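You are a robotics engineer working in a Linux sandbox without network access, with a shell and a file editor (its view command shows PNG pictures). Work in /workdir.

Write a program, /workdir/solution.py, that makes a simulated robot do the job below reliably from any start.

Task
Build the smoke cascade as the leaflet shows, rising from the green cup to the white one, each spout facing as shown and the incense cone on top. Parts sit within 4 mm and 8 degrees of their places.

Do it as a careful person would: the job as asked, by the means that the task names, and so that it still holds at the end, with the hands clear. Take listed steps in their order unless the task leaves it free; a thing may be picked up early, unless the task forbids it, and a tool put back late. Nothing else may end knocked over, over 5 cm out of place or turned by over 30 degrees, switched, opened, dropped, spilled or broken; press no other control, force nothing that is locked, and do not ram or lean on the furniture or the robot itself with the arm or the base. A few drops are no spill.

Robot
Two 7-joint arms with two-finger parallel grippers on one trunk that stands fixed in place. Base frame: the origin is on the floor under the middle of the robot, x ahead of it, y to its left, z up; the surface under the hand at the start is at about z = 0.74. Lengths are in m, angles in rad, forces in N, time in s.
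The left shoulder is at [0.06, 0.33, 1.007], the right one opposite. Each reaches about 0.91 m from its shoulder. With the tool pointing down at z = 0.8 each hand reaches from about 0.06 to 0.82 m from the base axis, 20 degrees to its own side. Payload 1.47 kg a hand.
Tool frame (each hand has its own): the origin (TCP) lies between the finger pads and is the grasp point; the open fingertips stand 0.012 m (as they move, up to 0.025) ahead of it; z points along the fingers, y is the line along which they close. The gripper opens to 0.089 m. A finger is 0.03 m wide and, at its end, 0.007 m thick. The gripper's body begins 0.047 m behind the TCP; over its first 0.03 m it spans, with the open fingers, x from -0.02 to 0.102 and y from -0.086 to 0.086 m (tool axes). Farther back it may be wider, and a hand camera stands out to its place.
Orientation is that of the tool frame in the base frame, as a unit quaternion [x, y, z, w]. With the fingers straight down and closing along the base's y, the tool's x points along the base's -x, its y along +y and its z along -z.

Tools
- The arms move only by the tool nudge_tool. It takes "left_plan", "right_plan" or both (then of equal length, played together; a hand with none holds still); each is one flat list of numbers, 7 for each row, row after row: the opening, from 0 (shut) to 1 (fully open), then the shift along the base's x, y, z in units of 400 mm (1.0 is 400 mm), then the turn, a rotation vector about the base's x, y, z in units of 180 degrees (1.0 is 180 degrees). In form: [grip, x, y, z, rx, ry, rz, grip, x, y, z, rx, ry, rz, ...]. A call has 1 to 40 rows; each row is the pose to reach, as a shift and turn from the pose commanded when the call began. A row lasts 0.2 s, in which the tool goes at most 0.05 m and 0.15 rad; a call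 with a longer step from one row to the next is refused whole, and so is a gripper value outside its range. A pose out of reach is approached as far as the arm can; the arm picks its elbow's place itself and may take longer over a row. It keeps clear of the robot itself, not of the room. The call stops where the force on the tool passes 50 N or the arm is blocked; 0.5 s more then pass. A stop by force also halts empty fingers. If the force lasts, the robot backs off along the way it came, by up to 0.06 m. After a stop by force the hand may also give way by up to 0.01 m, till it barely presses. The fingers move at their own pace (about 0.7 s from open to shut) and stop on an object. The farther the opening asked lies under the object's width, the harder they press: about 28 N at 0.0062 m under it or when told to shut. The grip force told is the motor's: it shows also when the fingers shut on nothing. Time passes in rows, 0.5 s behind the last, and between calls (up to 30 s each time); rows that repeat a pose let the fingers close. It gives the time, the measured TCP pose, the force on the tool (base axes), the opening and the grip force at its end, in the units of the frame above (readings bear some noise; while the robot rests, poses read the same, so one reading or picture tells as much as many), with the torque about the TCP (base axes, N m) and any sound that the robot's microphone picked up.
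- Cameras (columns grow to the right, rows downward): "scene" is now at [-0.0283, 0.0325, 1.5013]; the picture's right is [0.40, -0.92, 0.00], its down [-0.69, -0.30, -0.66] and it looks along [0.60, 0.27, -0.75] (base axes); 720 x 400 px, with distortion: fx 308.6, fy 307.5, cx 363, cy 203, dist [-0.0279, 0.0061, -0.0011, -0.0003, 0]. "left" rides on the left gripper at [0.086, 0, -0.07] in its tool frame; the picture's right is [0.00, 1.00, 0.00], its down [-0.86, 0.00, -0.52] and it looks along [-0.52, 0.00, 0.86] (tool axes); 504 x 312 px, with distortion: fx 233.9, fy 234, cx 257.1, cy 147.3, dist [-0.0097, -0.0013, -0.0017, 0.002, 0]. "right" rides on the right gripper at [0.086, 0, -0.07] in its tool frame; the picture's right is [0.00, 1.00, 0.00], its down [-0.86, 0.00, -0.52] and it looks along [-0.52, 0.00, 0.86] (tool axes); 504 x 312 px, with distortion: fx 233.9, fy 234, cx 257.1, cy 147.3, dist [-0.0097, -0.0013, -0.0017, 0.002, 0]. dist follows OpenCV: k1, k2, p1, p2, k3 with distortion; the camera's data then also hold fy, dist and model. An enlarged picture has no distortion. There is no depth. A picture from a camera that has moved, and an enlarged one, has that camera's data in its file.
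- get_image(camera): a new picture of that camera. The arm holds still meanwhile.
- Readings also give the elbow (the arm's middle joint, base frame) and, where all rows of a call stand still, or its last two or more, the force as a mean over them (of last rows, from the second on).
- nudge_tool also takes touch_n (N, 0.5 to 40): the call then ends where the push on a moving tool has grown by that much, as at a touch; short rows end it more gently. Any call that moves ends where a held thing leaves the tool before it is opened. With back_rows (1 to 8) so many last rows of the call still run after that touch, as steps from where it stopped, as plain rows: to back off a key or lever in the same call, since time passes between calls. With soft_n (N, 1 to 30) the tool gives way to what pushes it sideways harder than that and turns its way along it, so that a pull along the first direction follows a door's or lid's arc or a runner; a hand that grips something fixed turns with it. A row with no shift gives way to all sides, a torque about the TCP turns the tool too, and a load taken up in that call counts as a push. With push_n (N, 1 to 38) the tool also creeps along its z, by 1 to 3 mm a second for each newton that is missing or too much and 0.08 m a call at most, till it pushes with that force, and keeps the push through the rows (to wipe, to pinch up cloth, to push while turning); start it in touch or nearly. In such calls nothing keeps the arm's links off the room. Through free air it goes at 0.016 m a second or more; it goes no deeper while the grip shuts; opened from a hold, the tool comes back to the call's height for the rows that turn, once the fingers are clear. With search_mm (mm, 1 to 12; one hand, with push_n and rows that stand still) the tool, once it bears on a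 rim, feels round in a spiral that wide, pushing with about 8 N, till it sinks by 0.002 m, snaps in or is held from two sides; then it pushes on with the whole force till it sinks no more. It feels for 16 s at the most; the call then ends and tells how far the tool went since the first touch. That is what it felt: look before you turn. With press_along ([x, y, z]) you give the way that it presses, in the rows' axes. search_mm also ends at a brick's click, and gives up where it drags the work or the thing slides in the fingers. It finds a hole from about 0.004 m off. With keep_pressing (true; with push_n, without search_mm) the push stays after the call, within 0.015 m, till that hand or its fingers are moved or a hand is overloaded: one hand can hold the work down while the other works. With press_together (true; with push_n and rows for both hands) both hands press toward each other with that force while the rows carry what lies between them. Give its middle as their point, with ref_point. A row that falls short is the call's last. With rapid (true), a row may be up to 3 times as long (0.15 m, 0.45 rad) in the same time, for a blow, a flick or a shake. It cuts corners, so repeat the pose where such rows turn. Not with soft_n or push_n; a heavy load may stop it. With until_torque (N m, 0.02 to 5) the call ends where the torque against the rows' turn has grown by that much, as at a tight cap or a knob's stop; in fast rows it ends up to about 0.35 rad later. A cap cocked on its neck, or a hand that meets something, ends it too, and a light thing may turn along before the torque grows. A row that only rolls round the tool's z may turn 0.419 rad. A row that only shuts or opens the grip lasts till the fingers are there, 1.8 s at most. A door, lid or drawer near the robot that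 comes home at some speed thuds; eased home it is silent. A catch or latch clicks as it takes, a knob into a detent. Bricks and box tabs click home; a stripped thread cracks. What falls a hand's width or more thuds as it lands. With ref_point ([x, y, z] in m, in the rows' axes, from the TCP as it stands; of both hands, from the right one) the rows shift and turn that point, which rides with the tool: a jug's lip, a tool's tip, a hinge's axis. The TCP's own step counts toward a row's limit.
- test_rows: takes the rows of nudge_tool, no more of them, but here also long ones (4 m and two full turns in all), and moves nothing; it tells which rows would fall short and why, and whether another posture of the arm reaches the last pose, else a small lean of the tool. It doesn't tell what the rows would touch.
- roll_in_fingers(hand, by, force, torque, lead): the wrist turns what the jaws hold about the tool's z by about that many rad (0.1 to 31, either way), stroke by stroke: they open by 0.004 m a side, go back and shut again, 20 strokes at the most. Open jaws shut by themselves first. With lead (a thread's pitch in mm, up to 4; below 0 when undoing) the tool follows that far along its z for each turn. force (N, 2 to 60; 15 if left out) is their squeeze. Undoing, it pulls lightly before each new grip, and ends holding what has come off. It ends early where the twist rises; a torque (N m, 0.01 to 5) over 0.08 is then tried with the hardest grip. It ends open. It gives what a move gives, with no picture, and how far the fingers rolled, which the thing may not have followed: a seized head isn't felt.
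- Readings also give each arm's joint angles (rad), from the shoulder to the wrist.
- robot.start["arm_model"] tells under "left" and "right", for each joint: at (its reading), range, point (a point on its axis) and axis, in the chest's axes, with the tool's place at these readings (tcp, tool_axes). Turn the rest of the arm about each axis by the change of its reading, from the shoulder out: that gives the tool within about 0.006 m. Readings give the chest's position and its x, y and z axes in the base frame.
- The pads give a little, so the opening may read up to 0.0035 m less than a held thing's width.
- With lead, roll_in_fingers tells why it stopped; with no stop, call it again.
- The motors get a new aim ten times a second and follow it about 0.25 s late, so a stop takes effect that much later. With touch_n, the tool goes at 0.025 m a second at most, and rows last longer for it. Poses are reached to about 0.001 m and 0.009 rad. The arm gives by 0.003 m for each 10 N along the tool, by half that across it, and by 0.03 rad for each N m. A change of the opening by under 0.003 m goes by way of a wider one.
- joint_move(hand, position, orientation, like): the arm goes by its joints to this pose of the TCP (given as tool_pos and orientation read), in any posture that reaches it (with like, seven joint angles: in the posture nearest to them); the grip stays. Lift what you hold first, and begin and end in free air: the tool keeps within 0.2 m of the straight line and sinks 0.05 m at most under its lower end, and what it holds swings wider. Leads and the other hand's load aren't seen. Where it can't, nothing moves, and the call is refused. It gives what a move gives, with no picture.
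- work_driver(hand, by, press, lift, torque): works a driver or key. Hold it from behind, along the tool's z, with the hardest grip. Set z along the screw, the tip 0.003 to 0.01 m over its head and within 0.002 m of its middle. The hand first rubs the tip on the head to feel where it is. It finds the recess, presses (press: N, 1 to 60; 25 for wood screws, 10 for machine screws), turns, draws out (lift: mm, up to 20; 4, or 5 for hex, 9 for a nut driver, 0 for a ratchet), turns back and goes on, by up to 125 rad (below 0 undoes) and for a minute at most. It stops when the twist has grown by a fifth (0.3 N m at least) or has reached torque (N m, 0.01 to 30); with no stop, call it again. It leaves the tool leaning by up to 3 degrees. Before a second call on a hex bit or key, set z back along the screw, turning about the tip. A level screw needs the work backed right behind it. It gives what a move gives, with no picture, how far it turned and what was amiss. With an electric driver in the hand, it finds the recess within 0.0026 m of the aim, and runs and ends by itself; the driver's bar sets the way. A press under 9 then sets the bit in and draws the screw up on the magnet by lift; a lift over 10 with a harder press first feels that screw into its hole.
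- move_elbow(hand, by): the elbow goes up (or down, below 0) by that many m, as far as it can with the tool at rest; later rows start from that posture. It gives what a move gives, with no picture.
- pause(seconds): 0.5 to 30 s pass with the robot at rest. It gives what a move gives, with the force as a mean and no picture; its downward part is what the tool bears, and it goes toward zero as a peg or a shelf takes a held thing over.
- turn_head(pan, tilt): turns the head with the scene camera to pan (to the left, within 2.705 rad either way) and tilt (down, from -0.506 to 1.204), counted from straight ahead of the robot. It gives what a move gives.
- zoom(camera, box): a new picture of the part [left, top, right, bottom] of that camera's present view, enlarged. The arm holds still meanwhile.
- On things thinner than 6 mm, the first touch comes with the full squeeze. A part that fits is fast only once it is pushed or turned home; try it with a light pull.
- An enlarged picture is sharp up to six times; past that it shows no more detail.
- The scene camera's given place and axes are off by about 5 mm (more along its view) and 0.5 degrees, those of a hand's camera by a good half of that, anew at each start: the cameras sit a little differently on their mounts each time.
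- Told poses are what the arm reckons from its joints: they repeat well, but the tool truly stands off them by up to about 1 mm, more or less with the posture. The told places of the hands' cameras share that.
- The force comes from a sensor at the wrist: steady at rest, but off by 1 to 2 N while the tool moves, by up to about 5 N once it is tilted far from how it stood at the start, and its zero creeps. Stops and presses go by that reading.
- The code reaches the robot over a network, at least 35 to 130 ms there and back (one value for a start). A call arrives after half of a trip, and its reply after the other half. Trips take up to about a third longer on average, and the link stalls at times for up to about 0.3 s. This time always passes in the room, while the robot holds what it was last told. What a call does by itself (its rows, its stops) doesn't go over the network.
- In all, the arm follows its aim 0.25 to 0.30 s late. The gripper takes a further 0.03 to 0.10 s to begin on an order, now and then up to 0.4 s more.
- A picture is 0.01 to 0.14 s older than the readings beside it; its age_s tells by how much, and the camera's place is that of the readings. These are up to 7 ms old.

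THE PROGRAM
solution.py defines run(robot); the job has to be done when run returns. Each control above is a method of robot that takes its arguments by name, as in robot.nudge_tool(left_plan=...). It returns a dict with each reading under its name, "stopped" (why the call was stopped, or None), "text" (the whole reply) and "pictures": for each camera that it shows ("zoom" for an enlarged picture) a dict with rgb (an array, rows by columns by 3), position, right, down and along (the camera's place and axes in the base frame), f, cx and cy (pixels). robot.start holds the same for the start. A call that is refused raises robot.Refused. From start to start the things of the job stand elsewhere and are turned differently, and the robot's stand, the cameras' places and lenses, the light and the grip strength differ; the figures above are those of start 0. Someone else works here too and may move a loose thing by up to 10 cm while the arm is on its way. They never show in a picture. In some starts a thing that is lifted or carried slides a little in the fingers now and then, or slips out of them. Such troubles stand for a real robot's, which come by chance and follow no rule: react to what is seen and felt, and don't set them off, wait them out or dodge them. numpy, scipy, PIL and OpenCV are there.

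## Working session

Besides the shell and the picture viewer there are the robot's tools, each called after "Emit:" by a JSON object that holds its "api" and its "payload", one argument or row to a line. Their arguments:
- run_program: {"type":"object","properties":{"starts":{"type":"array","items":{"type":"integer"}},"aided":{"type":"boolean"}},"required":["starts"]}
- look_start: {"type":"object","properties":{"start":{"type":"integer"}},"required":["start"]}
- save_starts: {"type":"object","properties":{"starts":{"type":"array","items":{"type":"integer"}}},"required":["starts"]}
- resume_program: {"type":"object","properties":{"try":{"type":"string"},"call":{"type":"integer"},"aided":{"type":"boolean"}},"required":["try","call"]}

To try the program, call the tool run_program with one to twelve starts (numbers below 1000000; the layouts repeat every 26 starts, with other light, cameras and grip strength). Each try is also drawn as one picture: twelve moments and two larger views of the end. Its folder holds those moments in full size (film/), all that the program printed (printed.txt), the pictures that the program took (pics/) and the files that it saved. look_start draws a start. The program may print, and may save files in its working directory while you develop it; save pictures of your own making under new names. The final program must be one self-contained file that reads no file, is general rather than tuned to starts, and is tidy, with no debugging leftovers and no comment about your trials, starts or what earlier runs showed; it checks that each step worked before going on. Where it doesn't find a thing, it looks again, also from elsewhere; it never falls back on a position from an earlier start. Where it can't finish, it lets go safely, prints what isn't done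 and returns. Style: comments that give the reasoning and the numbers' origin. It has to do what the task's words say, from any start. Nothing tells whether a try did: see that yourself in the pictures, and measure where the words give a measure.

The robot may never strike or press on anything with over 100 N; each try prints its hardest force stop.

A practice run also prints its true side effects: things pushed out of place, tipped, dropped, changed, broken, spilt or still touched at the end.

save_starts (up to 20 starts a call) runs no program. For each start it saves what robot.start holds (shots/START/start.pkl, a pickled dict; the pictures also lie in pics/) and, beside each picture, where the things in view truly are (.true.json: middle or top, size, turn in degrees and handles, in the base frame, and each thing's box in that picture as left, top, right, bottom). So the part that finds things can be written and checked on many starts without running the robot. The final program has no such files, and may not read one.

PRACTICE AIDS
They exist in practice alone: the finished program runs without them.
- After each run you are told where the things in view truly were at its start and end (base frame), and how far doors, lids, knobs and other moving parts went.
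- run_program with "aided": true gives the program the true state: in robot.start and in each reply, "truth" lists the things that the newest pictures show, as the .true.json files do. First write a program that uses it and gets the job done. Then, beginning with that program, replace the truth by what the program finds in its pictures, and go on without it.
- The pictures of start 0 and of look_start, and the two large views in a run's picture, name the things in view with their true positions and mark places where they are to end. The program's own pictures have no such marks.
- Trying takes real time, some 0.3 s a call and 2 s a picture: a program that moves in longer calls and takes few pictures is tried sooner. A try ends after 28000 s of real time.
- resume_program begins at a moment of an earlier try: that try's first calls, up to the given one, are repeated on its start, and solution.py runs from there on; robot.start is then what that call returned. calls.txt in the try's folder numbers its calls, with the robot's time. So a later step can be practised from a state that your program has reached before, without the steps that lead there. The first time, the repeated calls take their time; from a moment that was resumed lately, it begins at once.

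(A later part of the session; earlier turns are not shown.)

```bash
cd /workdir/dev; cat src/c_vision.py src/d_arm.py
```

```text
# ---------------------------------------------------------------- pictures
# A body is a (mesh, pose). A shot is a (view, mesh, the bodies that may hide some of it).

NO_SHIFT = np.zeros((1, 3))


def camera_pose(picture):
    """The camera's pose; its told axes are rounded, so they are squared up."""
    T = pose(picture["position"])
    u, _, vt = np.linalg.svd(np.stack([picture[k] for k in ("right", "down", "along")], 1))
    T[:3, :3] = u @ vt
    return T


def box_round(camera, T, points):
    """The zoom box, of the picture's own shape, that shows the points from camera pose T.
    It enlarges six times at most, since there is no more detail to be had."""
    size = np.array(camera["rgb"].shape[1::-1])
    q = apply(inv(T), points)
    uv = q[:, :2] / np.maximum(q[:, 2:], 0.01) * camera["f"] + [camera["cx"], camera["cy"]]
    low, high = np.clip(uv.min(0), 0, size), np.clip(uv.max(0), 0, size)
    half = size / 2 * np.clip(((high - low) / size).max(), 1 / 6, 1)
    middle = np.clip((low + high) / 2, half, size - half)
    return np.r_[middle - half, middle + half].tolist()


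def sample(image, uv):
    """An image's values at pixel positions of any shape; zero outside."""
    flat = uv.astype(np.float32, copy=False).reshape(-1, uv.shape[-2], 2)
    rows = 30000                # OpenCV takes fewer than 2 ** 15 rows at a time
    pieces = [cv2.remap(image, flat[i:i + rows], None, cv2.INTER_LINEAR)
              for i in range(0, len(flat), rows)]
    return np.concatenate(pieces).reshape(uv.shape[:-1] + image.shape[2:])


class View:
    """An enlarged, hence undistorted, picture and the camera's pose for it."""

    def __init__(self, picture, T):
        self.T, self.eye = T, T[:3, 3]
        self.f, self.centre = picture["f"], np.array([picture["cx"], picture["cy"]])
        self.rgb = picture["rgb"].astype(np.float32)
        self.soft = cv2.GaussianBlur(self.rgb, (0, 0), 0.7)     # less the grain of single pixels
        self.size = np.array(self.rgb.shape[1::-1])
        self.hand = []          # bodies: the fingers and what they hold
        self.fields = {}        # what field() has worked out, by blur
        self.grain = 1.0        # scales the contrast under which an edge counts as faint
        self.free = np.full(self.rgb.shape[:2], 1e3, np.float32)    # px from edges struck out

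    def project(self, points):
        q = (points - self.eye) @ self.T[:3, :3]
        return q[..., :2] / np.maximum(q[..., 2:], 0.01) * self.f + self.centre

    def shows(self, points):
        uv = self.project(points)
        return ((uv > 3) & (uv < self.size - 4)).all(-1)

    def scale(self, point):
        """Pixels to the metre at that point."""
        return self.f / max((point - self.eye) @ self.T[:3, 2], 0.05)

    def without(self, outlines, margin):
        """This view with all edges struck out that lie within margin of the outlines."""
        view, free = copy.copy(self), np.ones(self.free.shape, np.uint8)
        for points in outlines:
            for point in points[self.shows(points)]:
                centre = [int(x) for x in self.project(point).round()]
                cv2.circle(free, centre, round(margin * self.scale(point)), 0, -1)
        view.fields, view.free = {}, cv2.distanceTransform(free, cv2.DIST_L2, 3)
        return view

    def field(self, blur):
        """The direction of the colour edges at that blur (px), as cos and sin of twice the
        angle: near length 1 on an edge, whether faint or strong, near 0 on a plain surface."""
        blur = 1.3 ** round(np.log(max(blur, 0.8)) / np.log(1.3))   # few steps, to be used again
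        if blur not in self.fields:
            image = cv2.GaussianBlur(self.rgb, (0, 0), blur)
            # So scaled, a slope reads as the step in grey levels across the edge.
            gx, gy = (cv2.Sobel(image, cv2.CV_32F, *d) * np.float32(0.3 * np.hypot(blur, 1))
                      for d in ((1, 0), (0, 1)))
            xx, yy, xy = (gx * gx).mean(2), (gy * gy).mean(2), (gx * gy).mean(2)
            # A camera's grain is a few grey levels, and more where the picture is bright.
            faint = self.grain * (2.5 + 0.025 * image.mean(2))
            strength = (self.free > blur) / (xx + yy + faint ** 2)
            self.fields[blur] = np.dstack([xx - yy, 2 * xy]) * strength[..., None]
        return self.fields[blur]

    def colours(self, points):
        """The colours at those points, as logarithms of red, green and blue."""
        points = points[self.shows(points)]
        if not len(points):
            return np.zeros((1, 3))
        return np.log(sample(self.rgb, self.project(points)) + 5)

    def colour(self, points):
        return np.median(self.colours(points), 0)


def in_sight(eye, points, bodies):
    seen = np.ones(len(points), bool)
    for mesh, T in bodies:
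        seen[seen] = ~mesh.hides(apply(inv(T), eye), apply(inv(T), points[seen]))
    return seen


def outline(view, mesh, T, bodies=(), count=400):
    """Of count points, evenly spread on the edges of a mesh at pose T, those that are in sight,
    and the edges' normals in the picture."""
    eye = apply(inv(T), view.eye)
    front = mesh.facing(eye)[mesh.sides]
    drawn = (front[:, 0] != front[:, 1]) | (mesh.crease & front.any(1))
    ends = mesh.V[np.vstack([mesh.edges[drawn], mesh.lines])]
    along = np.diff(view.project(apply(T, ends)), axis=1)[:, 0]
    length = np.minimum(norm(along), 2000)      # px; an edge may run on behind the camera
    total = np.cumsum(length)
    marks = (np.arange(count) + 0.5) / count * total[-1]
    k = np.searchsorted(total, marks)
    share = ((total[k] - marks) / length[k])[:, None]
    own = ends[k, 0] * share + ends[k, 1] * (1 - share)
    points = apply(T, own)
    seen = ~mesh.hides(eye, own)
    seen[seen] = in_sight(view.eye, points[seen], bodies)
    return points[seen], unit(along[k[seen]])[:, ::-1] * [1, -1]


def agreement(view, points, normals, blur, shifts=NO_SHIFT):
    """How well the picture's edges run along an outline, for each shift of it: 1 if all of it
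    lies on clear edges of its own direction, about 0 on a plain or evenly grained surface."""
    q = ((points - view.eye) @ view.T[:3, :3]).astype(np.float32)
    d = (shifts @ view.T[:3, :3]).astype(np.float32)
    scale = np.float32(view.f) / (q[:, 2] + d[:, 2:])
    uv = np.dstack([(q[:, k] + d[:, k:k + 1]) * scale + np.float32(view.centre[k]) for k in (0, 1)])
    twice = np.stack([normals[:, 0] ** 2 - normals[:, 1] ** 2, 2 * normals.prod(1)], 1)
    # All directions get about the same say, so a stem's short ends count as much as its sides.
    weight = 1 / (1.1 + twice @ twice.mean(0))
    wanted = np.float32(twice.T * weight / weight.sum()).T.ravel()
    return sample(view.field(blur), uv).reshape(len(d), -1) @ wanted


def search(view, mesh, poses, shifts, step, bodies=(), count=150):
    """The agreement for every pose (rows) and shift (columns). The shifts are about step apart,
    so the edges are blurred to be felt from nearly half a step away."""
    scores = np.zeros((len(poses), len(shifts)))
    for row, T in zip(scores, poses):
        points, normals = outline(view, mesh, T, bodies, count)
        if len(points) > count / 15:
            blur = 0.4 * step * view.scale(points.mean(0))
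            row[:] = agreement(view, points, normals, blur, shifts)
    return scores


def best_of(shots, poses, shifts, step):
    scores = sum(search(view, mesh, poses, shifts, step, bodies) for view, mesh, bodies in shots)
    i, j = np.unravel_index(scores.argmax(), scores.shape)
    return shifted(poses[i], shifts[j])


def nearest_edges(view, uv, normals, window):
    """The offsets (px) along the normals to the nearest clear colour edges, and their weights."""
    s = np.arange(-window - 1, window + 1.01, 0.5)
    line = uv[:, None] + normals[:, None] * s[:, None]
    aside = normals[:, None, ::-1] * [1.5, -1.5]
    profile = sum(cv2.remap(view.soft, (line + k * aside).astype(np.float32), None, cv2.INTER_CUBIC,
                            borderMode=cv2.BORDER_REPLICATE) for k in (-1, 0, 1)) / 3
    slope = norm(profile[:, 2:] - profile[:, :-2]) / np.sqrt(3)     # grey levels a pixel
    left, middle, right, s = slope[:, :-2], slope[:, 1:-1], slope[:, 2:], s[2:-2]
    # A slope under 1.5 is grain. From 10 on it is plainly an edge, and the nearest such one wins.
    peak = (middle >= right) & (middle > left)
    merit = peak * np.minimum(middle, 10) * np.exp(-0.8 * (s / window) ** 2)
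    at = np.arange(len(uv)), merit.argmax(1)
    a, b, c = left[at], middle[at], right[at]
    offset = s[at[1]] + np.clip(0.25 * (a - c) / (a - 2 * b + c - 1e-9), -0.5, 0.5)
    return offset, (merit[at] > 0) * (b > 1.5) * b * b / (b * b + 9)


def fit(shots, T, frame, slack, expected=None):
    """The pose near T that lays the outlines of the shots on the edges of their pictures. slack
    says how far it may shift along and turn about the axes of frame, as standard deviations
    from the expected pose (T, unless given). Edges are sought in a narrowing window."""
    home = inv(frame) @ (T if expected is None else expected)
    axes, stiffness = frame[:3, :3].T, 1 / np.maximum(slack, 1e-6) ** 2
    for window in (1.5 * MM, 1.0 * MM, 0.7 * MM, 0.5 * MM, 0.5 * MM):
        rows = []
        for view, mesh, bodies in shots:
            points, normals = outline(view, mesh, T, bodies)
            inside = view.shows(points)
            points, normals = points[inside], normals[inside]
            if len(points) < 10:
                continue
            uv, width = view.project(points), max(2.0, window * view.scale(points.mean(0)))
            moves = list(axes) + [np.cross(axis, points - frame[:3, 3]) for axis in axes]
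            slopes = [((view.project(points + 1e-6 * move) - uv) * normals).sum(1) * 1e6
                      for move in moves]
            edges = nearest_edges(view, uv, normals, width)
            rows.append(np.column_stack([*slopes, *edges, np.full(len(uv), width)]))
        if not rows:
            break
        rows = np.vstack(rows)
        J, (offset, weight, width) = rows[:, :6], rows[:, 6:].T
        gone = inv(frame) @ T @ inv(home)
        gone = np.r_[gone[:3, 3], turn_between(np.eye(4), gone)]
        w = weight
        for _ in range(8):      # least squares; Cauchy's weights shed the edges of other things
            change = np.linalg.solve(J.T @ (J * w[:, None]) + np.diag(stiffness),
                                     J.T @ (w * offset) - stiffness * gone)
            w = weight / (1 + ((offset - J @ change) / (0.25 * width)) ** 2)
        T = frame @ pose(change[:3], change[3:]) @ inv(frame) @ T
    return T


def match(view, mesh, T, bodies=()):
    """The agreement to a quarter of a millimetre, and the share of the outline that shows."""
    whole = len(outline(view, mesh, T)[0])
    points, normals = outline(view, mesh, T, bodies)
    inside = view.shows(points)
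    if inside.any():
        inside &= sample(view.free, view.project(points)) > 2
    if inside.sum() < 10:
        return 0.0, 0.0
    blur = 0.25 * MM * view.scale(points.mean(0))
    return agreement(view, points[inside], normals[inside], blur)[0], inside.sum() / whole


# ---------------------------------------------------------------- the arms
# A cloud holds points on the things, with how far each may be off as a fourth column.

WIDEST = 0.0888     # the gripper's full opening, as it reads
SHUT = 0.003        # the least opening at which the fingers don't press on each other
PLAY = 0.0035       # each open finger's distance from a part: more than a close look is off by
SQUEEZE = 0.005     # asked under a part's width: about 20 N, since 0.0062 gives 28 N
SLANT = 48 * DEG    # the most that the tool tilts: from one side to the other it stands a part up
DOWN = pose(turn=(0, np.pi, 0))     # fingers straight down, closing along y
# The hand camera in the tool frame, as the robot tells it.
MOUNT = pose((0.086, 0, -0.0703), (0, -31.13 * DEG, 0)) @ pose(turn=(0, 0, np.pi / 2))


class Trouble(Exception):
    """A step did not work; the message says what was seen or felt."""


def tool_at(point, yaw, tilt=0.0):
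    """A tool pose with the fingers down. They point away from the camera's side by tilt,
    and at yaw 0 the camera rides on the robot's side."""
    return pose(point, (0, 0, yaw)) @ pose(turn=(0, -tilt, 0)) @ DOWN


def pinch(point, yaw, tilt, width, offset, depth):
    """Such a pose that has the point between the pads, offset from their middle and at depth
    from the fingertips."""
    return tool_at(point, yaw, tilt) @ pose((offset, 0, depth - fingertip(width)))


def hull(narrow, wide):
    """Boxes in the tool frame (low and high corners; y for one side) that hold the gripper
    at all openings from narrow to wide. The sizes (mm) are from side views of it."""
    y0, y1, tip = narrow / 2 / MM, wide / 2 / MM, fingertip(narrow) / MM
    boxes = np.array([(-15.5, 15.5, y0, y1 + 7, tip - 40, tip),         # plate
                      (-8, 8, y0, y1 + 14, tip - 50, tip - 8),          # its backing
                      (-15, 15, y0, y1 + 20, -60, tip - 36),            # the linkage, in steps
                      (-15, 15, y0, y1 + 34, -80, tip - 46),
                      (-10, 10, y0, y1 + 53, -90, tip - 53),
                      (-25, 35, -55, 55, -100, -43),                    # body
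                      (-42, 42, -55, 55, -250, -100),                   # body and wrist
                      (-60, -30, -20, 20, -122, -82),                   # plug
                      (70, 115, -16, 16, -102, -62),                    # camera
                      (35, 85, -6, 6, -130, -88)]) * MM                 # its strut
    return boxes[:, 0::2], boxes[:, 1::2]


def lowest(T, boxes):
    """The height over the table of such boxes and their mirror images, at pose T."""
    middle, half = (boxes[1] + boxes[0]) / 2, (boxes[1] - boxes[0]) / 2
    lower_side = middle @ T[2, :3] - 2 * np.maximum(middle[:, 1] * T[2, 1], 0)
    return (lower_side - half @ np.abs(T[2, :3])).min() + T[2, 3] - TABLE


def gap(T, boxes, cloud):
    """Their least distance from a cloud, counted up to 0.03 m, and their height over the table."""
    middles, halves = (boxes[1] + boxes[0]) / 2, (boxes[1] - boxes[0]) / 2
    least, height = 0.03, lowest(T, boxes)
    near = cloud[cloud[:, 2] + cloud[:, 3] > TABLE + height - least]
    x, y, z = apply(inv(T), near[:, :3]).T
    for m, h in zip(middles, halves):
        across = np.maximum(abs(x - m[0]) - h[0], abs(abs(y) - m[1]) - h[1])
        least = np.min(np.maximum(across, abs(z - m[2]) - h[2]) - near[:, 3], initial=least)
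    return least, height


def hand_gap(T, narrow, wide, cloud):
    """The same for the gripper. Past 35 degrees of tilt the wrist's joints come low too; they
    lie 0.19 to 0.32 m behind the TCP and stand out by 0.12 m, to a side that varies."""
    gaps = [gap(T, hull(narrow, wide), cloud)]
    if T[2, 2] > -np.cos(35 * DEG):
        gaps.append(gap(T, np.array([[(-0.12, -0.12, -0.32)], [(0.12, 0.12, -0.19)]]), cloud))
    return np.min(gaps, 0)


def blocked(eye, point, cloud):
    """Whether a cloud comes within 4 mm of the line of sight, short of its last 10 mm."""
    way, to = unit(eye - point), cloud[:, :3] - point
    along = to @ way
    return bool(((along > 0.01) & ((to * to).sum(1) - along ** 2 < 0.004 ** 2)).any())


class Arm:
    def __init__(self, robot, side):
        self.robot, self.side, self.reply = robot, side, robot.start
        self.sign = 1 if side == "left" else -1
        self.shoulder = np.array([0.06, 0.33 * self.sign, 1.007])   # from the robot's description
        # It rests high and out to its side, clear of the other arm and of the head's view.
        self.rest = tool_at((0.26, 0.52 * self.sign, 1.09), 0.76 * self.sign + np.pi)
        self.mount = MOUNT          # the camera's true place on the tool, once measured
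        self.offset = np.zeros(3)   # between the tool's place by the camera and by the readings
        self.aim = self.measured()  # the commanded pose, from which rows are counted
        self.opening = self.width()             # the commanded opening
        self.load, self.grip = None, None       # the held part and its pose in the tool frame
        self.failed = []            # (pose, cost): it didn't get there, or had no view or hold

    # ------------------------------------------------------------ what it feels

    def reading(self, name):
        return self.reply[f"{self.side}_{name}"]

    def width(self):
        return self.reading("width")

    def force(self):
        return np.array(self.reading("wrist_force"))

    def squeezes(self):
        """Empty fingers get to the opening that was asked, and then the motor rests."""
        return self.reading("gripper_force") > 3 and self.width() > self.opening + 0.8 * MM

    def measured(self):
        return pose(self.reading("tool_pos") + self.offset,
                    Rotation.from_quat(self.reading("orientation")).as_rotvec())

    def held(self):
        """The pose of its load."""
        return self.aim @ self.grip

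    # ------------------------------------------------------------ what it can do

    def posture(self, T):
        """The reach to spare at pose T, and the last joint's turn there (0 with the camera on
        the far side). From the arm's model: the wrist lies 0.247 m behind the TCP and 0.076 m
        off the tool's axis, and 0.2 to 0.649 m from the shoulder."""
        z = T[:3, 2]
        span = T[:3, 3] - 0.247 * z - self.shoulder
        out = unit(span - (span @ z) * z)
        reach = norm(span - 0.076 * out)
        return min(0.649 - reach, reach - 0.2), np.arctan2(-out @ T[:3, 1], out @ T[:3, 0])

    def reaches(self, T, spare=0.01):
        """The last joint stops at 3.05 rad; the rest of that is for the elbow's own drift."""
        reach, roll = self.posture(T)
        return reach > spare and abs(roll) < 2.7

    def roll_to(self, T):
        return abs(self.posture(T)[1] - self.posture(self.aim)[1])

    def room(self, T, cloud):
        """The gap of the hand and its load to the things at pose T, and to the table."""
        gaps = [hand_gap(T, self.width(), self.width(), cloud)]
        if self.load:
            gaps.append(gap(T @ self.grip, (self.load.corners[:1], self.load.corners[-1:]), cloud))
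        return np.min(gaps, 0)

    def failures_near(self, T):
        return sum(cost for F, cost in self.failed if (apart(T, F) < (0.06, 0.2)).all())

    def line(self, A, B, step=0.04, turn_step=0.13):
        """Poses on the straight way from A to B, turning the way round that the wrist can.
        The steps stay under a row's limits of 0.05 m and 0.15 rad."""
        def angles(T):
            lean = swing(-UP, T[:3, 2])
            bearing = np.arctan2(*(T[:3, 3] - self.shoulder)[1::-1])
            roll = self.posture(T)[1]
            if abs(roll) > 2.7:     # near half a turn, only the joint's reading tells which way
                joint = -self.sign * self.reading("joint angles")[6]
                roll = joint + wrap(roll - joint)
            return lean, yaw_of(pose(turn=-lean) @ T @ DOWN), bearing - roll

        (lean0, yaw0, free0), (lean1, yaw1, free1) = angles(A), angles(B)
        turn = free1 - free0 + wrap(yaw1 - yaw0 - free1 + free0)
        way, tilt = B[:3, 3] - A[:3, 3], lean1 - lean0
        n = int(max(norm(way) / step, np.hypot(turn, norm(tilt)) / turn_step)) + 1
        return [pose(A[:3, 3] + way * t, lean0 + tilt * t) @ pose(turn=UP * (yaw0 + turn * t))
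                @ DOWN for t in np.arange(1, n + 1) / n]

    # ------------------------------------------------------------ moving

    def nudge(self, poses, **options):
        """One call of nudge_tool, in its units of 0.4 m and half a turn."""
        grip = np.clip(self.opening / WIDEST, 0, 1)
        rows = [(grip, *(T - self.aim)[:3, 3] / 0.4, *turn_between(self.aim, T) / np.pi)
                for T in poses]
        options[f"{self.side}_plan"] = np.ravel(rows).tolist()
        self.reply = self.robot.nudge_tool(**options)

    def move(self, T, step=0.04):
        """Straight to T through free air; the last row is repeated to let the arm settle. Poses
        are reached to 1 mm and 0.01 rad, so five times that means that something is amiss."""
        poses = self.line(self.aim, T, step) + [T]
        for piece in (poses[i:i + 40] for i in range(0, len(poses), 40)):
            self.nudge(piece)
            self.aim, why = piece[-1], self.reply["stopped"]
            if why or (apart(self.measured(), self.aim) > (5 * MM, 0.05)).any():
                self.reply = self.robot.pause(seconds=1)
                self.aim = self.measured()
                if self.load and not self.squeezes():
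                    # The stop comes 0.5 s late, by when the hand has gone on by up to 0.1 m.
                    back = (poses[0] - self.aim)[:3, 3]
                    back = unit(back) * min(norm(back), 0.1)
                    self.load.last = self.load.middle(self.held()) + back
                    raise Trouble(f"the {self.load.name} has slipped out of the fingers")
                self.failed.append((T, 10))
                raise Trouble(f"the {self.side} arm: {why or 'it fell short'}")
            if self.load:
                self.load.last = self.load.middle(self.held())

    def rise(self, by, step=0.04):
        self.move(shifted(self.aim, UP * by), step)

    def ready(self):
        """Goes by its joints to a pose high before the shoulder, with the upper arm straight
        up. On straight ways the elbow wanders, till the first joint may meet its stop."""
        self.reply = self.robot.joint_move(
            hand=self.side, position=[0.53, 0.33 * self.sign, 1.07], orientation=[1, 0, 0, 0],
            like=[0, 0, 0, 1.78, 0, 1.4, 0])
        self.aim = self.measured()

    def lower(self, depth, force):
        """Down by depth or until something pushes back by force; returns what is left of depth."""
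        T = shifted(self.aim, -UP * depth)
        self.nudge(self.line(self.aim, T, 3 * MM), touch_n=force)
        left = self.measured()[2, 3] - T[2, 3]
        self.aim = shifted(T, UP * left) if self.reply["stopped"] else T
        return left

    def ease(self, height, zero):
        """Feels its way straight up or down to a height of the TCP, and returns how far it
        stayed short. Aiming 2.5 mm ahead pushes with 4 to 5 N, and downward it goes on till that
        is resisted. The hand gives way to side forces (counted from zero) by 0.3 mm a newton,
        about as the arm itself does; where it sticks it rocks a little, as with a tight peg."""
        rocking = np.array([(0, 0, 0), (0, 0, 0), (1, 0, 0), (-1.5, 1, 0), (0.5, -2, 0)]) * 0.7 * MM
        way, ahead, stalls = np.sign(height - self.aim[2, 3]), 2.5 * MM, 0
        left = (height - self.measured()[2, 3]) * way
        while left > -ahead * (way < 0) and stalls < (len(rocking) if left > 1.5 * MM else 1):
            side = (self.force() - zero) * [1, 1, 0]
            T = shifted(self.aim, side * 0.3 * MM * (norm(side) > 0.4) + rocking[stalls])
            T[2, 3] = height + way * (ahead - left)
            self.move(T)
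            before, left = left, (height - self.measured()[2, 3]) * way
            stalls = stalls + 1 if before - left < 0.6 * MM else 0
        return left

    def open_to(self, width):
        self.opening = min(width, WIDEST)
        self.nudge([self.aim] * 2)

    # ------------------------------------------------------------ its camera

    def look(self, points):
        """A picture of these points. Its camera data are finer than the tool's readings, so
        the tool's pose is taken from them."""
        box = box_round(self.robot.start["pictures"][self.side], self.aim @ self.mount, points)
        picture = self.robot.zoom(camera=self.side, box=box)["pictures"]["zoom"]
        self.aim = camera_pose(picture) @ inv(MOUNT)
        self.offset = self.aim[:3, 3] - self.reading("tool_pos")
        view = View(picture, self.aim @ self.mount)
        view.hand = [(finger_mesh(self.width(), linkage=True), self.aim)]
        if self.load:
            view.hand.append((self.load.mesh, self.held()))
        return view

    def calibrate(self):
        """Measures how the camera sits on its mount, from the fingers at three openings. It is
        said to be off by about 3 mm and 0.3 degrees; the search goes four times as far."""
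        shots, fingers = [], grid((-0.02, 0.02), (-0.05, 0.05), (-0.005, 0.026))
        for width in (0.014, 0.04, 0.066):
            self.open_to(width)
            view = self.look(apply(self.aim, fingers))
            view.T, view.eye = MOUNT, MOUNT[:3, 3]
            shots.append((view, finger_mesh(self.width()), ()))
        T = best_of(shots, [np.eye(4)], grid(*[np.arange(-13, 14) * MM] * 3), MM)
        T = fit(shots, T, MOUNT, np.r_[[5 * MM] * 3, [0.3 * DEG] * 3], np.eye(4))
        good = np.mean([match(view, mesh, T)[0] for view, mesh, _ in shots]) > 0.35
        if good:
            self.mount = inv(T) @ MOUNT
        return good
```

```bash
cd /workdir/dev; sed -n 1,571p src/e_bench.py | head -c 29500
```

```text
# ---------------------------------------------------------------- the things
# Choices are weighed by costs, whose unit is the harm of tilting the tool by 10 degrees.

class Thing:
    """period is the turn after which it looks the same (0 if it is round); step (mm) and turns
    are the spacing and the number of yaws of the search for it; for tint see Bench.coloured()."""

    def __init__(self, name, mesh, period, step, turns, tint, spacing=2.5 * MM):
        self.name, self.mesh, self.period, self.tint = name, mesh, period, np.array(tint)
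        self.step, self.yaws = step * MM, np.arange(turns) * period / turns
        self.skin = mesh.cloud(spacing)
        self.corners = grid(*zip(mesh.V.min(0), mesh.V.max(0)))
        self.radius = norm(self.corners - self.corners.mean(0)).max()
        self.height = mesh.V[:, 2].max()
        self.pose = None            # None while it is not known, or in a hand
        self.last = None            # where its middle was last known to be
        self.doubt = 0.0            # how far off the pose may be
        self.on = None              # the thing that carries it

    def is_rough(self):
        """Whether it still needs a close look, after which the doubt is 0.5 to 4 mm."""
        return self.doubt > 5 * MM

    def middle(self, T=None):
        return apply(self.pose if T is None else T, UP * self.height / 2)

    def top(self, T=None):
        """The top of its axis while it stands, else its middle."""
        T = self.pose if T is None else T
        return apply(T, UP * self.height) if T[2, 2] > 0.9 else self.middle(T)

    def bottom(self, T):
        return apply(T, self.mesh.V)[:, 2].min()

    def distance(self, point):
        return norm(apply(self.pose, self.skin) - point).min()

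    def laid(self, T, level=TABLE):
        """T raised or lowered so that the thing touches that level."""
        return shifted(T, UP * (level - self.bottom(T)))

    def base(self):
        """The thing on the table that carries this one, else itself."""
        return self.on.base() if self.on else self

    def spins(self):
        """The turns about its own axis that make no difference."""
        return [upright(0, 0, 0, a) for a in np.arange(0, 6.28, self.period or np.pi / 8)]


class Part(Thing):
    """A thing that is to be fitted. The three methods that describe it take mm and degrees."""

    def __init__(self, *args):
        super().__init__(*args)
        self.is_stem = self.period == np.pi / 2
        self.origin = None          # where it last stood before it was taken up

    def fits(self, support, seat, entry):
        """It belongs at pose seat in the support's frame, which it enters by entry."""
        self.support, self.seat, self.entry = support, seat, entry * MM

    def held_at(self, width, yaws, heights, offsets):
        """The holds to choose from, as (cost, tool pose in the part's frame), best first.
        Its axis, at one of the heights, meets the pads 5 mm from the fingertips and one of the
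        offsets from their middle. The tool tilts about the closing line only, since the pads
        would turn the part at any other tilt."""
        self.width, self.holds = width * MM, []
        tilts = 0, 8, -8, 16, -16, 24, -24, 33, -33
        for yaw, z, offset, tilt in itertools.product(yaws, heights, offsets, tilts):
            T = pinch(UP * z * MM, yaw * DEG, tilt * DEG, self.width, offset * MM, 5 * MM)
            self.holds.append((abs(tilt) / 10 + abs(offset) / 8 + heights.index(z), T))
        self.holds.sort(key=first)

    def when_fallen(self, bands, rights):
        """A fallen part is taken by one of the bands (from, to, along its axis). Let go at
        a lean of up to rights, about half its tipping angle, it ends on its foot."""
        self.bands, self.rights = np.array(bands) * MM, rights

    def goal(self):
        T = self.support.pose @ self.seat
        return upright(*T[:3, 3], yaw_of(T))

    def at_goal(self):
        """With a quarter of the 4 mm and 8 degrees that the task allows to spare."""
        off = inv(self.goal()) @ self.pose
        turn = abs(wrap(yaw_of(off), self.period)) if self.period else 0
        return (norm(self.middle() - self.middle(self.goal())) < 3 * MM
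                and max(turn, lean_of(off)) < 6 * DEG)

    def seats_near(self, point, reach):
        """Where a part that was lost there may have dropped straight in."""
        seats = None if self.support.pose is None else self.goal(), self.origin
        return [T for T in seats if T is not None and norm((self.middle(T) - point)[:2]) < reach]

    def end_for_end(self, T):
        return T @ pose(UP * self.height, (np.pi, 0, 0))

    def lies(self):
        """Ways to lie on the table with the middle over the origin. From one to the next its
        ends move by two steps of the search."""
        angle = min(0.5, 4 * self.step / max(self.height, self.width))
        for lean in np.arange(0, 91 if self.is_stem else 181, 30) * DEG:
            turns = int(2 * np.pi * np.sin(lean) / angle) + 1
            for yaw in self.yaws if turns == 1 else np.arange(turns) * 2 * np.pi / turns:
                T = upright(0, 0, 0, yaw) @ pose(turn=(0, -lean, 0))
                yield self.laid(shifted(T, -self.middle(T)))

    def turns(self):
        """Ways to take the part as it is and put it down elsewhere, turned about the level
        closing line, as (cost, its pose, hold, width, its pose after the turn)."""
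        if stands(self.pose):
            for (cost, hold), spin in itertools.product(self.holds, self.spins()):
                yield cost, self.pose @ spin, hold, self.width, self.pose @ spin
        # The closing line is square to its axis, which leaves a choice where that is steep.
        steep = abs(self.pose[2, 2]) > np.cos(20 * DEG)
        axis, choices = self.pose[:, 0 if steep else 2], (4 if self.is_stem else 16) if steep else 2
        yaws = np.arctan2(axis[1], axis[0]) + np.arange(choices) * 2 * np.pi / choices
        starts = [self.pose, self.end_for_end(self.pose)] if self.is_stem else [self.pose]
        for start, yaw, band in itertools.product(starts, yaws, self.bands):
            yield from self.turns_by(start, yaw, *band)
        for yaw, tilt in grid(yaws[0] + np.arange(24) * np.pi / 12, np.linspace(-1, 1, 7) * SLANT):
            yield from self.grabs(yaw, tilt)

    def turns_by(self, start, yaw, low, high):
        """Those of turns() that take it by one band from one side. A part that is upside down is
        first laid on its side."""
        ahead, aside = upright(0, 0, 0, yaw)[:3, :2].T
        own = np.insert(apply(start, self.skin), 3, 0, 1)
        centre = apply(start, UP * (low + high) / 2)
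        across = (own[(self.skin[:, 2] > low) & (self.skin[:, 2] < high), :3] - centre) @ aside
        centre, width = centre + aside * (across.max() + across.min()) / 2, np.ptp(across)
        slant, boxes = np.arctan2(start[:3, 2] @ ahead, start[2, 2]), hull(width, width + 2 * PLAY)
        # The leans that it may be left at, and the places on the pads, each with its cost.
        leans = {(abs(lean) / 4, lean) for lean in self.rights * np.linspace(-1, 1, 5)}
        if lean_of(self.pose) > 105 * DEG:
            leans |= {(20 + abs(lean) / 10, lean) for lean in (-100, -85, 85, 100)}
        pads = sorted((abs(offset) / 6 + (12 - depth) / 4, offset * MM, depth * MM)
                      for offset in (0, 6, -6, 10, -10, 12.5, -12.5) for depth in (12, 7, 4))
        for tilt, (cost, lean) in itertools.product(np.linspace(-1, 1, 17) * SLANT, leans):
            last_tilt = tilt + wrap(slant - lean * DEG)
            if abs(last_tilt) > SLANT + 0.5 * DEG:
                continue
            # A hold high up on the part leaves the fingers more room, and lets it hang steadily.
            cost += (tilt ** 2 + last_tilt ** 2) * 2 + 100 * (own[:, 2].max() - centre[2])
            for pad_cost, offset, depth in pads:
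                T = pinch(centre, yaw, tilt, width, offset, depth)
                if lowest(T, boxes) > own[:, 2].min() - TABLE + MM:
                    hold = inv(start) @ T
                    end = self.laid(tool_at((0, 0, 0), 0, last_tilt) @ inv(hold))
                    # Only the pads' own give may be taken up by the rest of the part.
                    if lowest(end @ hold, boxes) > MM and gap(T, boxes, own)[0] > -1.2 * MM:
                        yield cost + pad_cost, start, hold, width, end
                        break

    def grabs(self, yaw, tilt):
        """Those of turns() that only move it, to where it can be turned. Any place on it will do
        where both pads bear 2 mm or more inside their edges and face each other to 0.3 rad, which
        is well within what rubber holds. Best are the pads' middles, near the part's own."""
        frame, own = tool_at(self.middle(), yaw, tilt), apply(self.pose, self.skin)
        skin, own = apply(inv(frame), own), np.insert(own, 3, 0, 1)
        for offset in np.arange(skin[:, 0].min() - 0.01, skin[:, 0].max() + 0.012, 4 * MM):
            column = skin[abs(skin[:, 0] - offset) < 15 * MM]       # a pad is 30 mm wide
            for tip in column[:, 2].min() + np.arange(6, 37, 3) * MM:
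                held = column[column[:, 2] < tip]
                sides, width = (held[:, 1].min(), held[:, 1].max()), np.ptp(held[:, 1])
                a, b = (held[abs(held[:, 1] - side) < MM].mean(0) for side in sides)
                inside = min(min(tip - z, 15 * MM - abs(x - offset)) for x, _, z in (a, b))
                skew, wide = np.arctan2(norm((a - b)[::2]), width), width + 2 * PLAY
                if inside < 2 * MM or skew > 0.3 or not 0.01 < width < WIDEST - 2 * PLAY:
                    continue
                T = frame @ pose((offset, np.mean(sides), tip - fingertip(width)))
                if all(gap(shifted(T, UP * up), hull(wide, wide), own)[0] > 0 for up in (0, 0.012)):
                    cost = 2 * tilt ** 2 + 20 * skew + 50 * norm(a + b) + max(0, 8 - inside / MM)
                    yield 45 + cost, self.pose, inv(self.pose) @ T, width, self.pose
                if inside > 8 * MM:
                    break


def kit():
    """The basin, then the parts in the leaflet's order. The smaller a thing's details, the finer
    the step of the search for it. The tints are read from pictures of the kit."""
    basin = Thing("basin", basin_mesh(), 2 * np.pi, 6, 24, (-1.1, 0.04, -0.05))
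    glazes = {"green": (-0.57, -0.27, -0.31), "yellow": (-0.4, 0.19, -0.63),
              "blue": (-0.83, -0.24, 0.32), "white": (-0.2, 0.03, -0.07)}
    parts, offsets = [], (0, 5, -5, 8, -8)      # off their middle, the pads clear a neighbour
    for name, length, (x, y), glaze, radius, spout in TIERS:
        stem = Part(f"{name} stem", stem_mesh(length), np.pi / 2, 3, 4, (-1.1, 0.3, -0.25))
        stem.fits(basin, upright(x * MM, y * MM, STEM_FOOT * MM), SOCKET_TOP - STEM_FOOT)
        # Held at its top, it has the fingers above the cup of the tier below.
        stem.held_at(12, [0], (length - 10, length - 6), offsets)
        stem.when_fallen([(length - 18, length - 2), (length / 2 - 8, length / 2 + 8)], 0)
        cup = Part(f"{glaze} cup", cup_mesh(radius), 2 * np.pi, 3.5, 8, glazes[glaze])
        cup.fits(stem, upright(0, 0, (length - CUP_DEPTH) * MM, spout), CUP_DEPTH)
        # The pads lie on the flats between two scallops, as far from the spout as can be.
        cup.held_at(1.9 * radius, (22.5, -22.5, 157.5, 202.5), (24,), (0,))
        cup.when_fallen([(21, 32), (0, 10)], 16)
        parts += [stem, cup]
    # These two are held with the fingertips a few mm above the rim of what they enter.
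    collar = Part("collar", collar_mesh(), 0, 2.5, 1, (-0.57, 0.2, -0.7))
    collar.fits(parts[-1], pose((0, 0, COLLAR_SEAT * MM)), CUP_RIM - COLLAR_SEAT)
    collar.held_at(24, [0], (24, 26), offsets)
    collar.when_fallen([(15, 27), (0, 8)], 16)
    cone = Part("incense cone", cone_mesh(), 0, 2.5, 1, (-1.0, 0.45, -0.42))
    cone.fits(collar, pose((0, 0, POCKET_FLOOR * MM)), COLLAR_TOP - POCKET_FLOOR)
    cone.held_at(15, [0], (14.5, 16.5), offsets)
    cone.when_fallen([(4, 17), (14, 24), (16, 26)], 12)
    return [basin, *parts, collar, cone]


# ---------------------------------------------------------------- where they are

# A thing's own edges, some of them faint, give a match of 0.5 to 0.9, and stray ones about 0.2.
GOOD = 0.4          # enough for a thing that is put together with others, or only to be looked at
SURE = 0.56         # for a loose one, whose shadow has half of its outline too
ROUGH = 0.02        # the doubt after a search: twice what the scene camera is off by at 1 m

# The leaflet stands at the back of the table. In its frame: the corners of the table's top, with
# 0.07 m to spare since it may stand anywhere along there, and points on the wall behind.
TABLE_TOP = (-0.45, -0.54), (0.2, 0.54)
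WALL = grid([0.21], np.arange(-0.9, 0.9, 0.025), np.arange(0, 0.5, 0.025))


class Bench:
    """What stands where, and how that is read from pictures."""

    def __init__(self):
        self.basin, *self.parts = kit()
        self.stems, self.cups = self.parts[0:-2:2], self.parts[1:-2:2]
        self.holder = Thing("stem holder", holder_mesh(), np.pi, 6, 45, (-0.5, 0.2, -0.3))
        self.leaflet = Thing("leaflet", leaflet_mesh(), 2 * np.pi, 10, 120, (-0.1, 0.02, -0.02),
                             spacing=6 * MM)
        self.things = [self.basin, self.leaflet, self.holder, *self.parts]

    def known(self, but=()):
        return [thing for thing in self.things if thing.pose is not None and thing not in but]

    def fitted(self):
        return [part for part in self.parts if part.on is part.support]

    def family(self, thing):
        """The thing and all that it carries."""
        return sum((self.family(other) for other in self.things if other.on is thing), [thing])

    def set(self, thing, T, doubt):
        """A new pose for a thing; all that is put together with it goes along."""
        for other in self.family(thing.base()):
            if other is not thing:
                other.pose, other.doubt = T @ inv(thing.pose) @ other.pose, doubt
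        thing.pose, thing.doubt, thing.last = T, doubt, thing.middle(T)

    def cloud(self, but=()):
        """Points on all known things and on the wall, each with its doubt."""
        skins = [(apply(thing.pose, thing.skin), thing.doubt) for thing in self.known(but)]
        if self.leaflet.pose is not None:
            skins.append((apply(self.leaflet.pose, WALL), 0.01))
        return np.vstack([np.zeros((0, 4))] + [np.insert(skin, 3, off, 1) for skin, off in skins])

    def clearance(self, points, but):
        """How far each of the points is from the known things, as seen from above."""
        return cKDTree(self.cloud(but)[:, :2]).query(points[:, :2])[0]

    def on_table(self, points):
        if self.leaflet.pose is None:
            return np.ones(len(points), bool)
        own = apply(inv(self.leaflet.pose), points)[:, :2]
        return ((own > TABLE_TOP[0]) & (own < TABLE_TOP[1])).all(1)

    def blockers(self, view, thing, T):
        """The bodies that may hide some of a thing at pose T."""
        ray, bodies, family = thing.middle(T) - view.eye, list(view.hand), self.family(thing.base())
        for other in self.known([thing]):
            place = T @ inv(thing.pose) @ other.pose if other in family else other.pose
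            to = other.middle(place) - view.eye
            if norm(to - ray * np.clip(to @ ray / (ray @ ray), 0, 1)) < thing.radius + other.radius:
                bodies.append((other.mesh, place))
        return bodies

    def shot(self, view, thing, T):
        return view, thing.mesh, self.blockers(view, thing, T)

    def match(self, view, thing, T):
        return match(view, thing.mesh, T, self.blockers(view, thing, T))

    def coloured(self, view, thing, T, fallen):
        """Whether the picture has the thing's tint at pose T; the cups differ in little else.
        A tint is brightness, redness and blueness against the table round the thing, which takes
        out the light and the camera's cast. The leeway is about half the step from one glaze to
        the next, but wide for brightness, which says nothing where the dark basin hides the table.
        A fallen part shows other faces, and glare, and its first pose is rough, so a seventh of
        it will do."""
        bodies = self.blockers(view, thing, T)
        skin = apply(T, thing.skin[::len(thing.skin) // 80 + 1])
        skin = skin[in_sight(view.eye, skin, [(thing.mesh, T), *bodies])]
        rings = np.vstack([circle(thing.radius + out, TABLE, 32, *thing.middle(T)[:2])
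                           for out in (0.02, 0.05, 0.09, 0.13)])
        table = rings[in_sight(view.eye, rings, bodies) & view.shows(rings)][:32]
        ground, bright = (view.colour(table), 0.7) if len(table) else (view.colour(rings), np.inf)
        r, g, b = ((view.colours(skin) if fallen else view.colour(skin)) - ground).T
        right = abs(np.c_[g, r - g, b - g] - thing.tint) < (bright, 0.17, 0.25)
        return right.all(1).mean() > 1 / 7

    # ------------------------------------------------------------ things that stand

    def shots(self, view, thing, T):
        """For a thing at pose T. All that is put together with it counts as one body, so that
        a dark stem's end is placed by the whole basin."""
        shots = [self.shot(view, thing, T)]
        for other in self.family(thing.base()):
            if other is not thing:
                own = inv(thing.pose) @ other.pose
                if view.shows(apply(T @ own, other.skin[::10])).any():
                    shots.append((view, other.mesh.moved(own), self.blockers(view, other, T @ own)))
        return shots

    def settle(self, view, thing, T, reach, turn):
        """The best pose on the same level within reach and turn of T, its match, and the share
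        of it that shows. The grid narrows, round by round, to what the picture resolves."""
        base = thing.base()
        if not base.period and abs(T[2, 2]) > 0.9:
            turn = 0
        finest = max(0.8 * MM, 1 / view.scale(thing.middle(T)))
        expected, slack = T, np.array([reach, reach, 0, 0, 0, turn / 4])
        while True:
            step = max(reach / 9, finest)
            n = int(np.ceil(turn * base.radius / step / 2))
            poses = [turned(T, UP * turn * k / max(n, 1), thing.top(T)) for k in range(-n, n + 1)]
            T = best_of(self.shots(view, thing, T), poses, level_grid(reach, step), step)
            if step == finest:
                break
            reach, turn = 1.5 * step, min(turn, 3 * step / base.radius)
        fits = []       # a neighbouring edge can win on the grid, so the expected pose is tried too
        for start in (T, expected) if apart(T, expected)[0] < 5 * MM else (T,):
            shots = self.shots(view, thing, start)
            T = fit(shots, start, pose(thing.top(start)), slack, expected)
            matches = np.array([match(view, mesh, T, bodies) for _, mesh, bodies in shots])
            fits.append((matches.prod(1).sum(), T, *matches[0]))
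        return max(fits, key=first)[1:]

    def faced(self, view, thing, T, otherwise=None):
        """T, or the look-alike of it that the picture favours; otherwise if it can't tell.
        The basin's sockets stand the same after half a turn and 8 mm, but for their colours;
        a cup is the same after an eighth of a turn, but for its spout."""
        bodies = self.blockers(view, thing, T)
        if thing is self.basin:
            rims = [apply(T, circle(11.5, SOCKET_TOP, 16, *t.socket) * MM) for t in TIERS[1:3]]
            yellow, blue = (view.colour(rim[in_sight(view.eye, rim, bodies)]) for rim in rims)
            warmer = (yellow - blue) @ [1, 0, -1]       # about 1.4, by the glazes' tints
            if warmer < -0.3:
                return self.settle(view, thing, T @ upright(0, 8 * MM, 0, np.pi), 3 * MM, DEG)[0]
            return T if warmer > 0.3 or self.fitted() else otherwise
        if thing in self.cups:
            poses = [T @ upright(0, 0, 0, k * np.pi / 4) for k in range(8)]
            scores, blur = [], 0.4 * MM * view.scale(T[:3, 3])
            for P in poses:
                points, normals = outline(view, thing.mesh, P, bodies, 800)
                spout = apply(inv(P), points)[:, 0] > thing.corners[:, 1].max() + MM
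                spout &= view.shows(points)
                points, normals = points[spout], normals[spout]
                scores.append(agreement(view, points, normals, blur)[0] if len(points) > 8 else 0)
            next_best, best = np.argsort(scores)[-2:]
            return poses[best] if scores[best] > max(scores[next_best] + 0.15, 0.3) else otherwise
        return T

    def track(self, view, thing, need=GOOD):
        """Brings a standing thing's pose up to date from a hand's picture; False if it isn't
        seen there. The last pose holds to 4 mm, or as far as its doubt says."""
        if not stands(thing.pose):
            return False
        rough, reach = thing.is_rough(), max(1.5 * thing.doubt, 4 * MM)
        turn = min(0.6, max(3 * thing.doubt, 4 * MM) / thing.base().radius)
        T, score, share = self.settle(view, thing, thing.pose, reach, turn)
        if score < SURE and not rough:      # it may have been nudged
            wider = self.settle(view, thing, thing.pose, 0.025, 3 * turn)
            if wider[1] > max(score + 0.15, SURE) and wider[2] > 0.8 * share:
                T, score, share = wider
        if score < need or share < (0.25 if rough and thing is not self.leaflet else 0.1):
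            return False
        if thing.on is self.holder:         # had the holder been moved, the next stem could pass
            score, share = self.match(view, self.holder, T @ inv(thing.pose) @ self.holder.pose)
            if score < 0.3 and share > 0.1:
                return False
        if rough:
            T = self.faced(view, thing, T)
        if T is not None:                   # it now holds to a pixel and a half
            least = 4 * MM if thing is self.leaflet else 0.5 * MM   # of that, only a corner shows
            self.set(thing, T, max(least, 1.5 / view.scale(thing.middle(T))))
        return T is not None

    def in_place(self, views, part):
        """False if these pictures should show a part where it is thought to be, but don't."""
        scores, shares = np.array([self.match(view, part, part.pose) for view in views]).T
        return shares.sum() < 0.4 or scores @ shares > GOOD * shares.sum()

    def sits(self, view, part):
        """Whether a picture that has just placed the cascade shows a part at its goal, to 2.5 mm.
        Only nearby edges are tried: a search can take the bevel at a stem's end for the end."""
        goal = part.goal()
        slack = np.array([0.3 * MM, 0.3 * MM, 0, 0, 0, 0.2 * DEG])      # the play in its seat
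        T = fit([self.shot(view, part, goal)], goal, pose(part.top(goal)), slack)
        score, share = self.match(view, part, T)
        return score > SURE and share > 0.1 and (apart(T, goal) < (2.5 * MM, 4 * DEG)).all()

    def sort_stems(self, view):
        """Tells by their upper ends which stem stands in which of the holder's holes; False if
        the picture leaves that in doubt."""
        holes = [self.holder.pose @ pose((x * MM, 0, STEM_FOOT * MM)) for x in SLOTS]
        scores = np.zeros((4, 4))
        for (i, stem), (j, hole) in itertools.product(enumerate(self.stems), enumerate(holes)):
            points, normals = outline(view, stem.mesh, hole)
            end, blur = points[:, 2] > stem.top(hole)[2] - 6 * MM, view.scale(hole[:3, 3]) * MM / 2
            scores[i, j] = agreement(view, points[end], normals[end], blur,
                                     level_grid(3 * MM, MM)).max()
        order = max(itertools.permutations(range(4)), key=lambda js: scores[range(4), js].sum())
        for stem, j in zip(self.stems, order):
            stem.pose, stem.doubt, stem.on = holes[j], self.holder.doubt, self.holder
        return scores[range(4), order].min() > 0.3

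    # ------------------------------------------------------------ parts that may lie any way

    def unexplained(self, view, part):
        """A view without the edges of the other things, which a hand's camera puts right to
        2 mm and the head's to 10 mm. The holder's sides, and its grain, look much like a stem."""
        others = [t for t in self.known([part]) if view.shows(apply(t.pose, t.skin)).any()]
        bodies = view.hand + [(t.mesh, t.pose) for t in others]
        view = view.without([outline(view, *body, count=800)[0] for body in bodies],
                            2 * MM if view.hand else 10 * MM)
        view.grain = 2.5 if part.is_stem else 1
        return view

    def alone(self, part, T):
        """Whether a part at pose T touches nothing but the table or the basin's floor."""
        others = self.cloud([part])[:, :3]
        others = cKDTree(others[others[:, 2] > TABLE + (BASIN_FLOOR + 3) * MM])
        return others.query(apply(T, part.skin))[0].min() > 5 * MM

    def tumble(self, views, part, T):
        """The best pose near T, found in ever finer steps, and its match. One picture doesn't
        tell the part's height, so then it is kept on its level."""
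        level, single = part.bottom(T), len(views) == 1

        def shots(T):
            return [self.shot(view, part, T) for view in views]

        def better(T, turns, step):
            poses = [turned(T, T[:3, :3] @ turn, part.middle(T)) for turn in turns]
            steps = np.arange(-2, 3) * step
            if single:
                poses = [part.laid(P, level) for P in poses]
            return best_of(shots(T), poses, grid(steps, steps, [0] if single else steps), step)

        for step, turn in ((2.5 * MM, 0.2), (1.8 * MM, 0.12), (1.2 * MM, 0.06), (0.8 * MM, 0.03)):
            T = better(T, grid((-turn, 0, turn), (-turn, 0, turn), [0]), step)
            if part.period and step > MM:
                T = better(T, grid([0], [0], np.arange(0, part.period, np.pi / 16)), step)
        slack = np.r_[3 * MM, 3 * MM, 3 * MM * (not single), [3 * DEG] * 3]
        T = fit(shots(T), T, pose(part.middle(T)), slack)
        scores, shares = np.array([self.match(view, part, T) for view in views]).T
        # A scrap of an outline matches too easily, and nothing floats or leans on air.
        propped = part.bottom(T) > TABLE + 0.015 or (part.is_stem and 0.2 < abs(T[2, 2]) < 0.98)
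        belief = 0.7 if propped and self.alone(part, T) else 1
        return T, belief * scores @ shares / max(shares.sum(), 0.85)

    def lying(self, views, part, near, level, rise):
        """The best pose and match of a part that lies any way within ROUGH of pose near, and up
        to rise over a level. A cup's spout and scallops are tried at five turns."""
        step, spins = 3.5 * MM, 5 if part in self.cups else 1
        poses = [shifted(T @ upright(0, 0, 0, 2 * np.pi * k / spins), part.middle(near) * [1, 1, 0])
                 for T in part.lies() for k in range(spins)]
        poses, across = [part.laid(T, level) for T in poses], np.arange(-6, 7) * step
        shifts = grid(across, across, np.arange(0, rise + MM, step))
        scores = sum(search(view, part.mesh, poses, shifts, step,
                            self.blockers(view, part, near), 100) for view in views)
        starts = [shifted(poses[k], shifts[scores[k].argmax()]) for k in np.argsort(-scores.max(1))]
        return max((self.tumble(views, part, T) for T in [near] + starts[:8]), key=second)

    def pin_down(self, views, part):
        """Places a part from two close pictures. The one picture that it was found in may have
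        had it too high or too low by as much as the holder or a socket is tall."""
        views = [self.unexplained(view, part) for view in views]
        level = max(part.bottom(part.pose) - self.holder.height, TABLE)
        T, score = self.lying(views, part, part.pose, level, 0.035)
        if score < SURE or not any(self.coloured(view, part, T, fallen=True) for view in views):
            return False
        for view in views:
            T = self.faced(view, part, T, otherwise=T)
        self.set(part, self.at_rest(part, T), MM)
        return True

    def at_rest(self, part, T):
        """Two pictures give a height to about 5 mm and a lean to about 5 degrees. What the part
        must be resting on tells them better."""
        middle = part.middle(T)
        if part.is_stem and T[2, 2] < 0:    # its ends are alike
            T = part.end_for_end(T)
        if lean_of(T) < max(5 * DEG, 6 * MM / part.height):
            T = upright(*(middle - UP * part.height / 2), yaw_of(T))
            for seat in part.seats_near(middle, 5 * MM):
                if abs(T[2, 3] - seat[2, 3]) < 5 * MM:
                    return part.laid(T, seat[2, 3])
        alone = self.alone(part, T)
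        if alone and part.is_stem and lean_of(T) > 70 * DEG:    # then it lies flat on one side
            T = turned(T, swing(T[:3, 2], T[:3, 2] * [1, 1, 0]), middle)
            side = max([*T[:3, :2].T, *-T[:3, :2].T], key=lambda normal: normal[2])
            T = turned(T, swing(side, UP), middle)
        in_basin = norm((middle - self.basin.middle())[:2]) < 0.08
        floor = TABLE + BASIN_FLOOR * MM * in_basin
        rests = -6 * MM < part.bottom(T) - 
```

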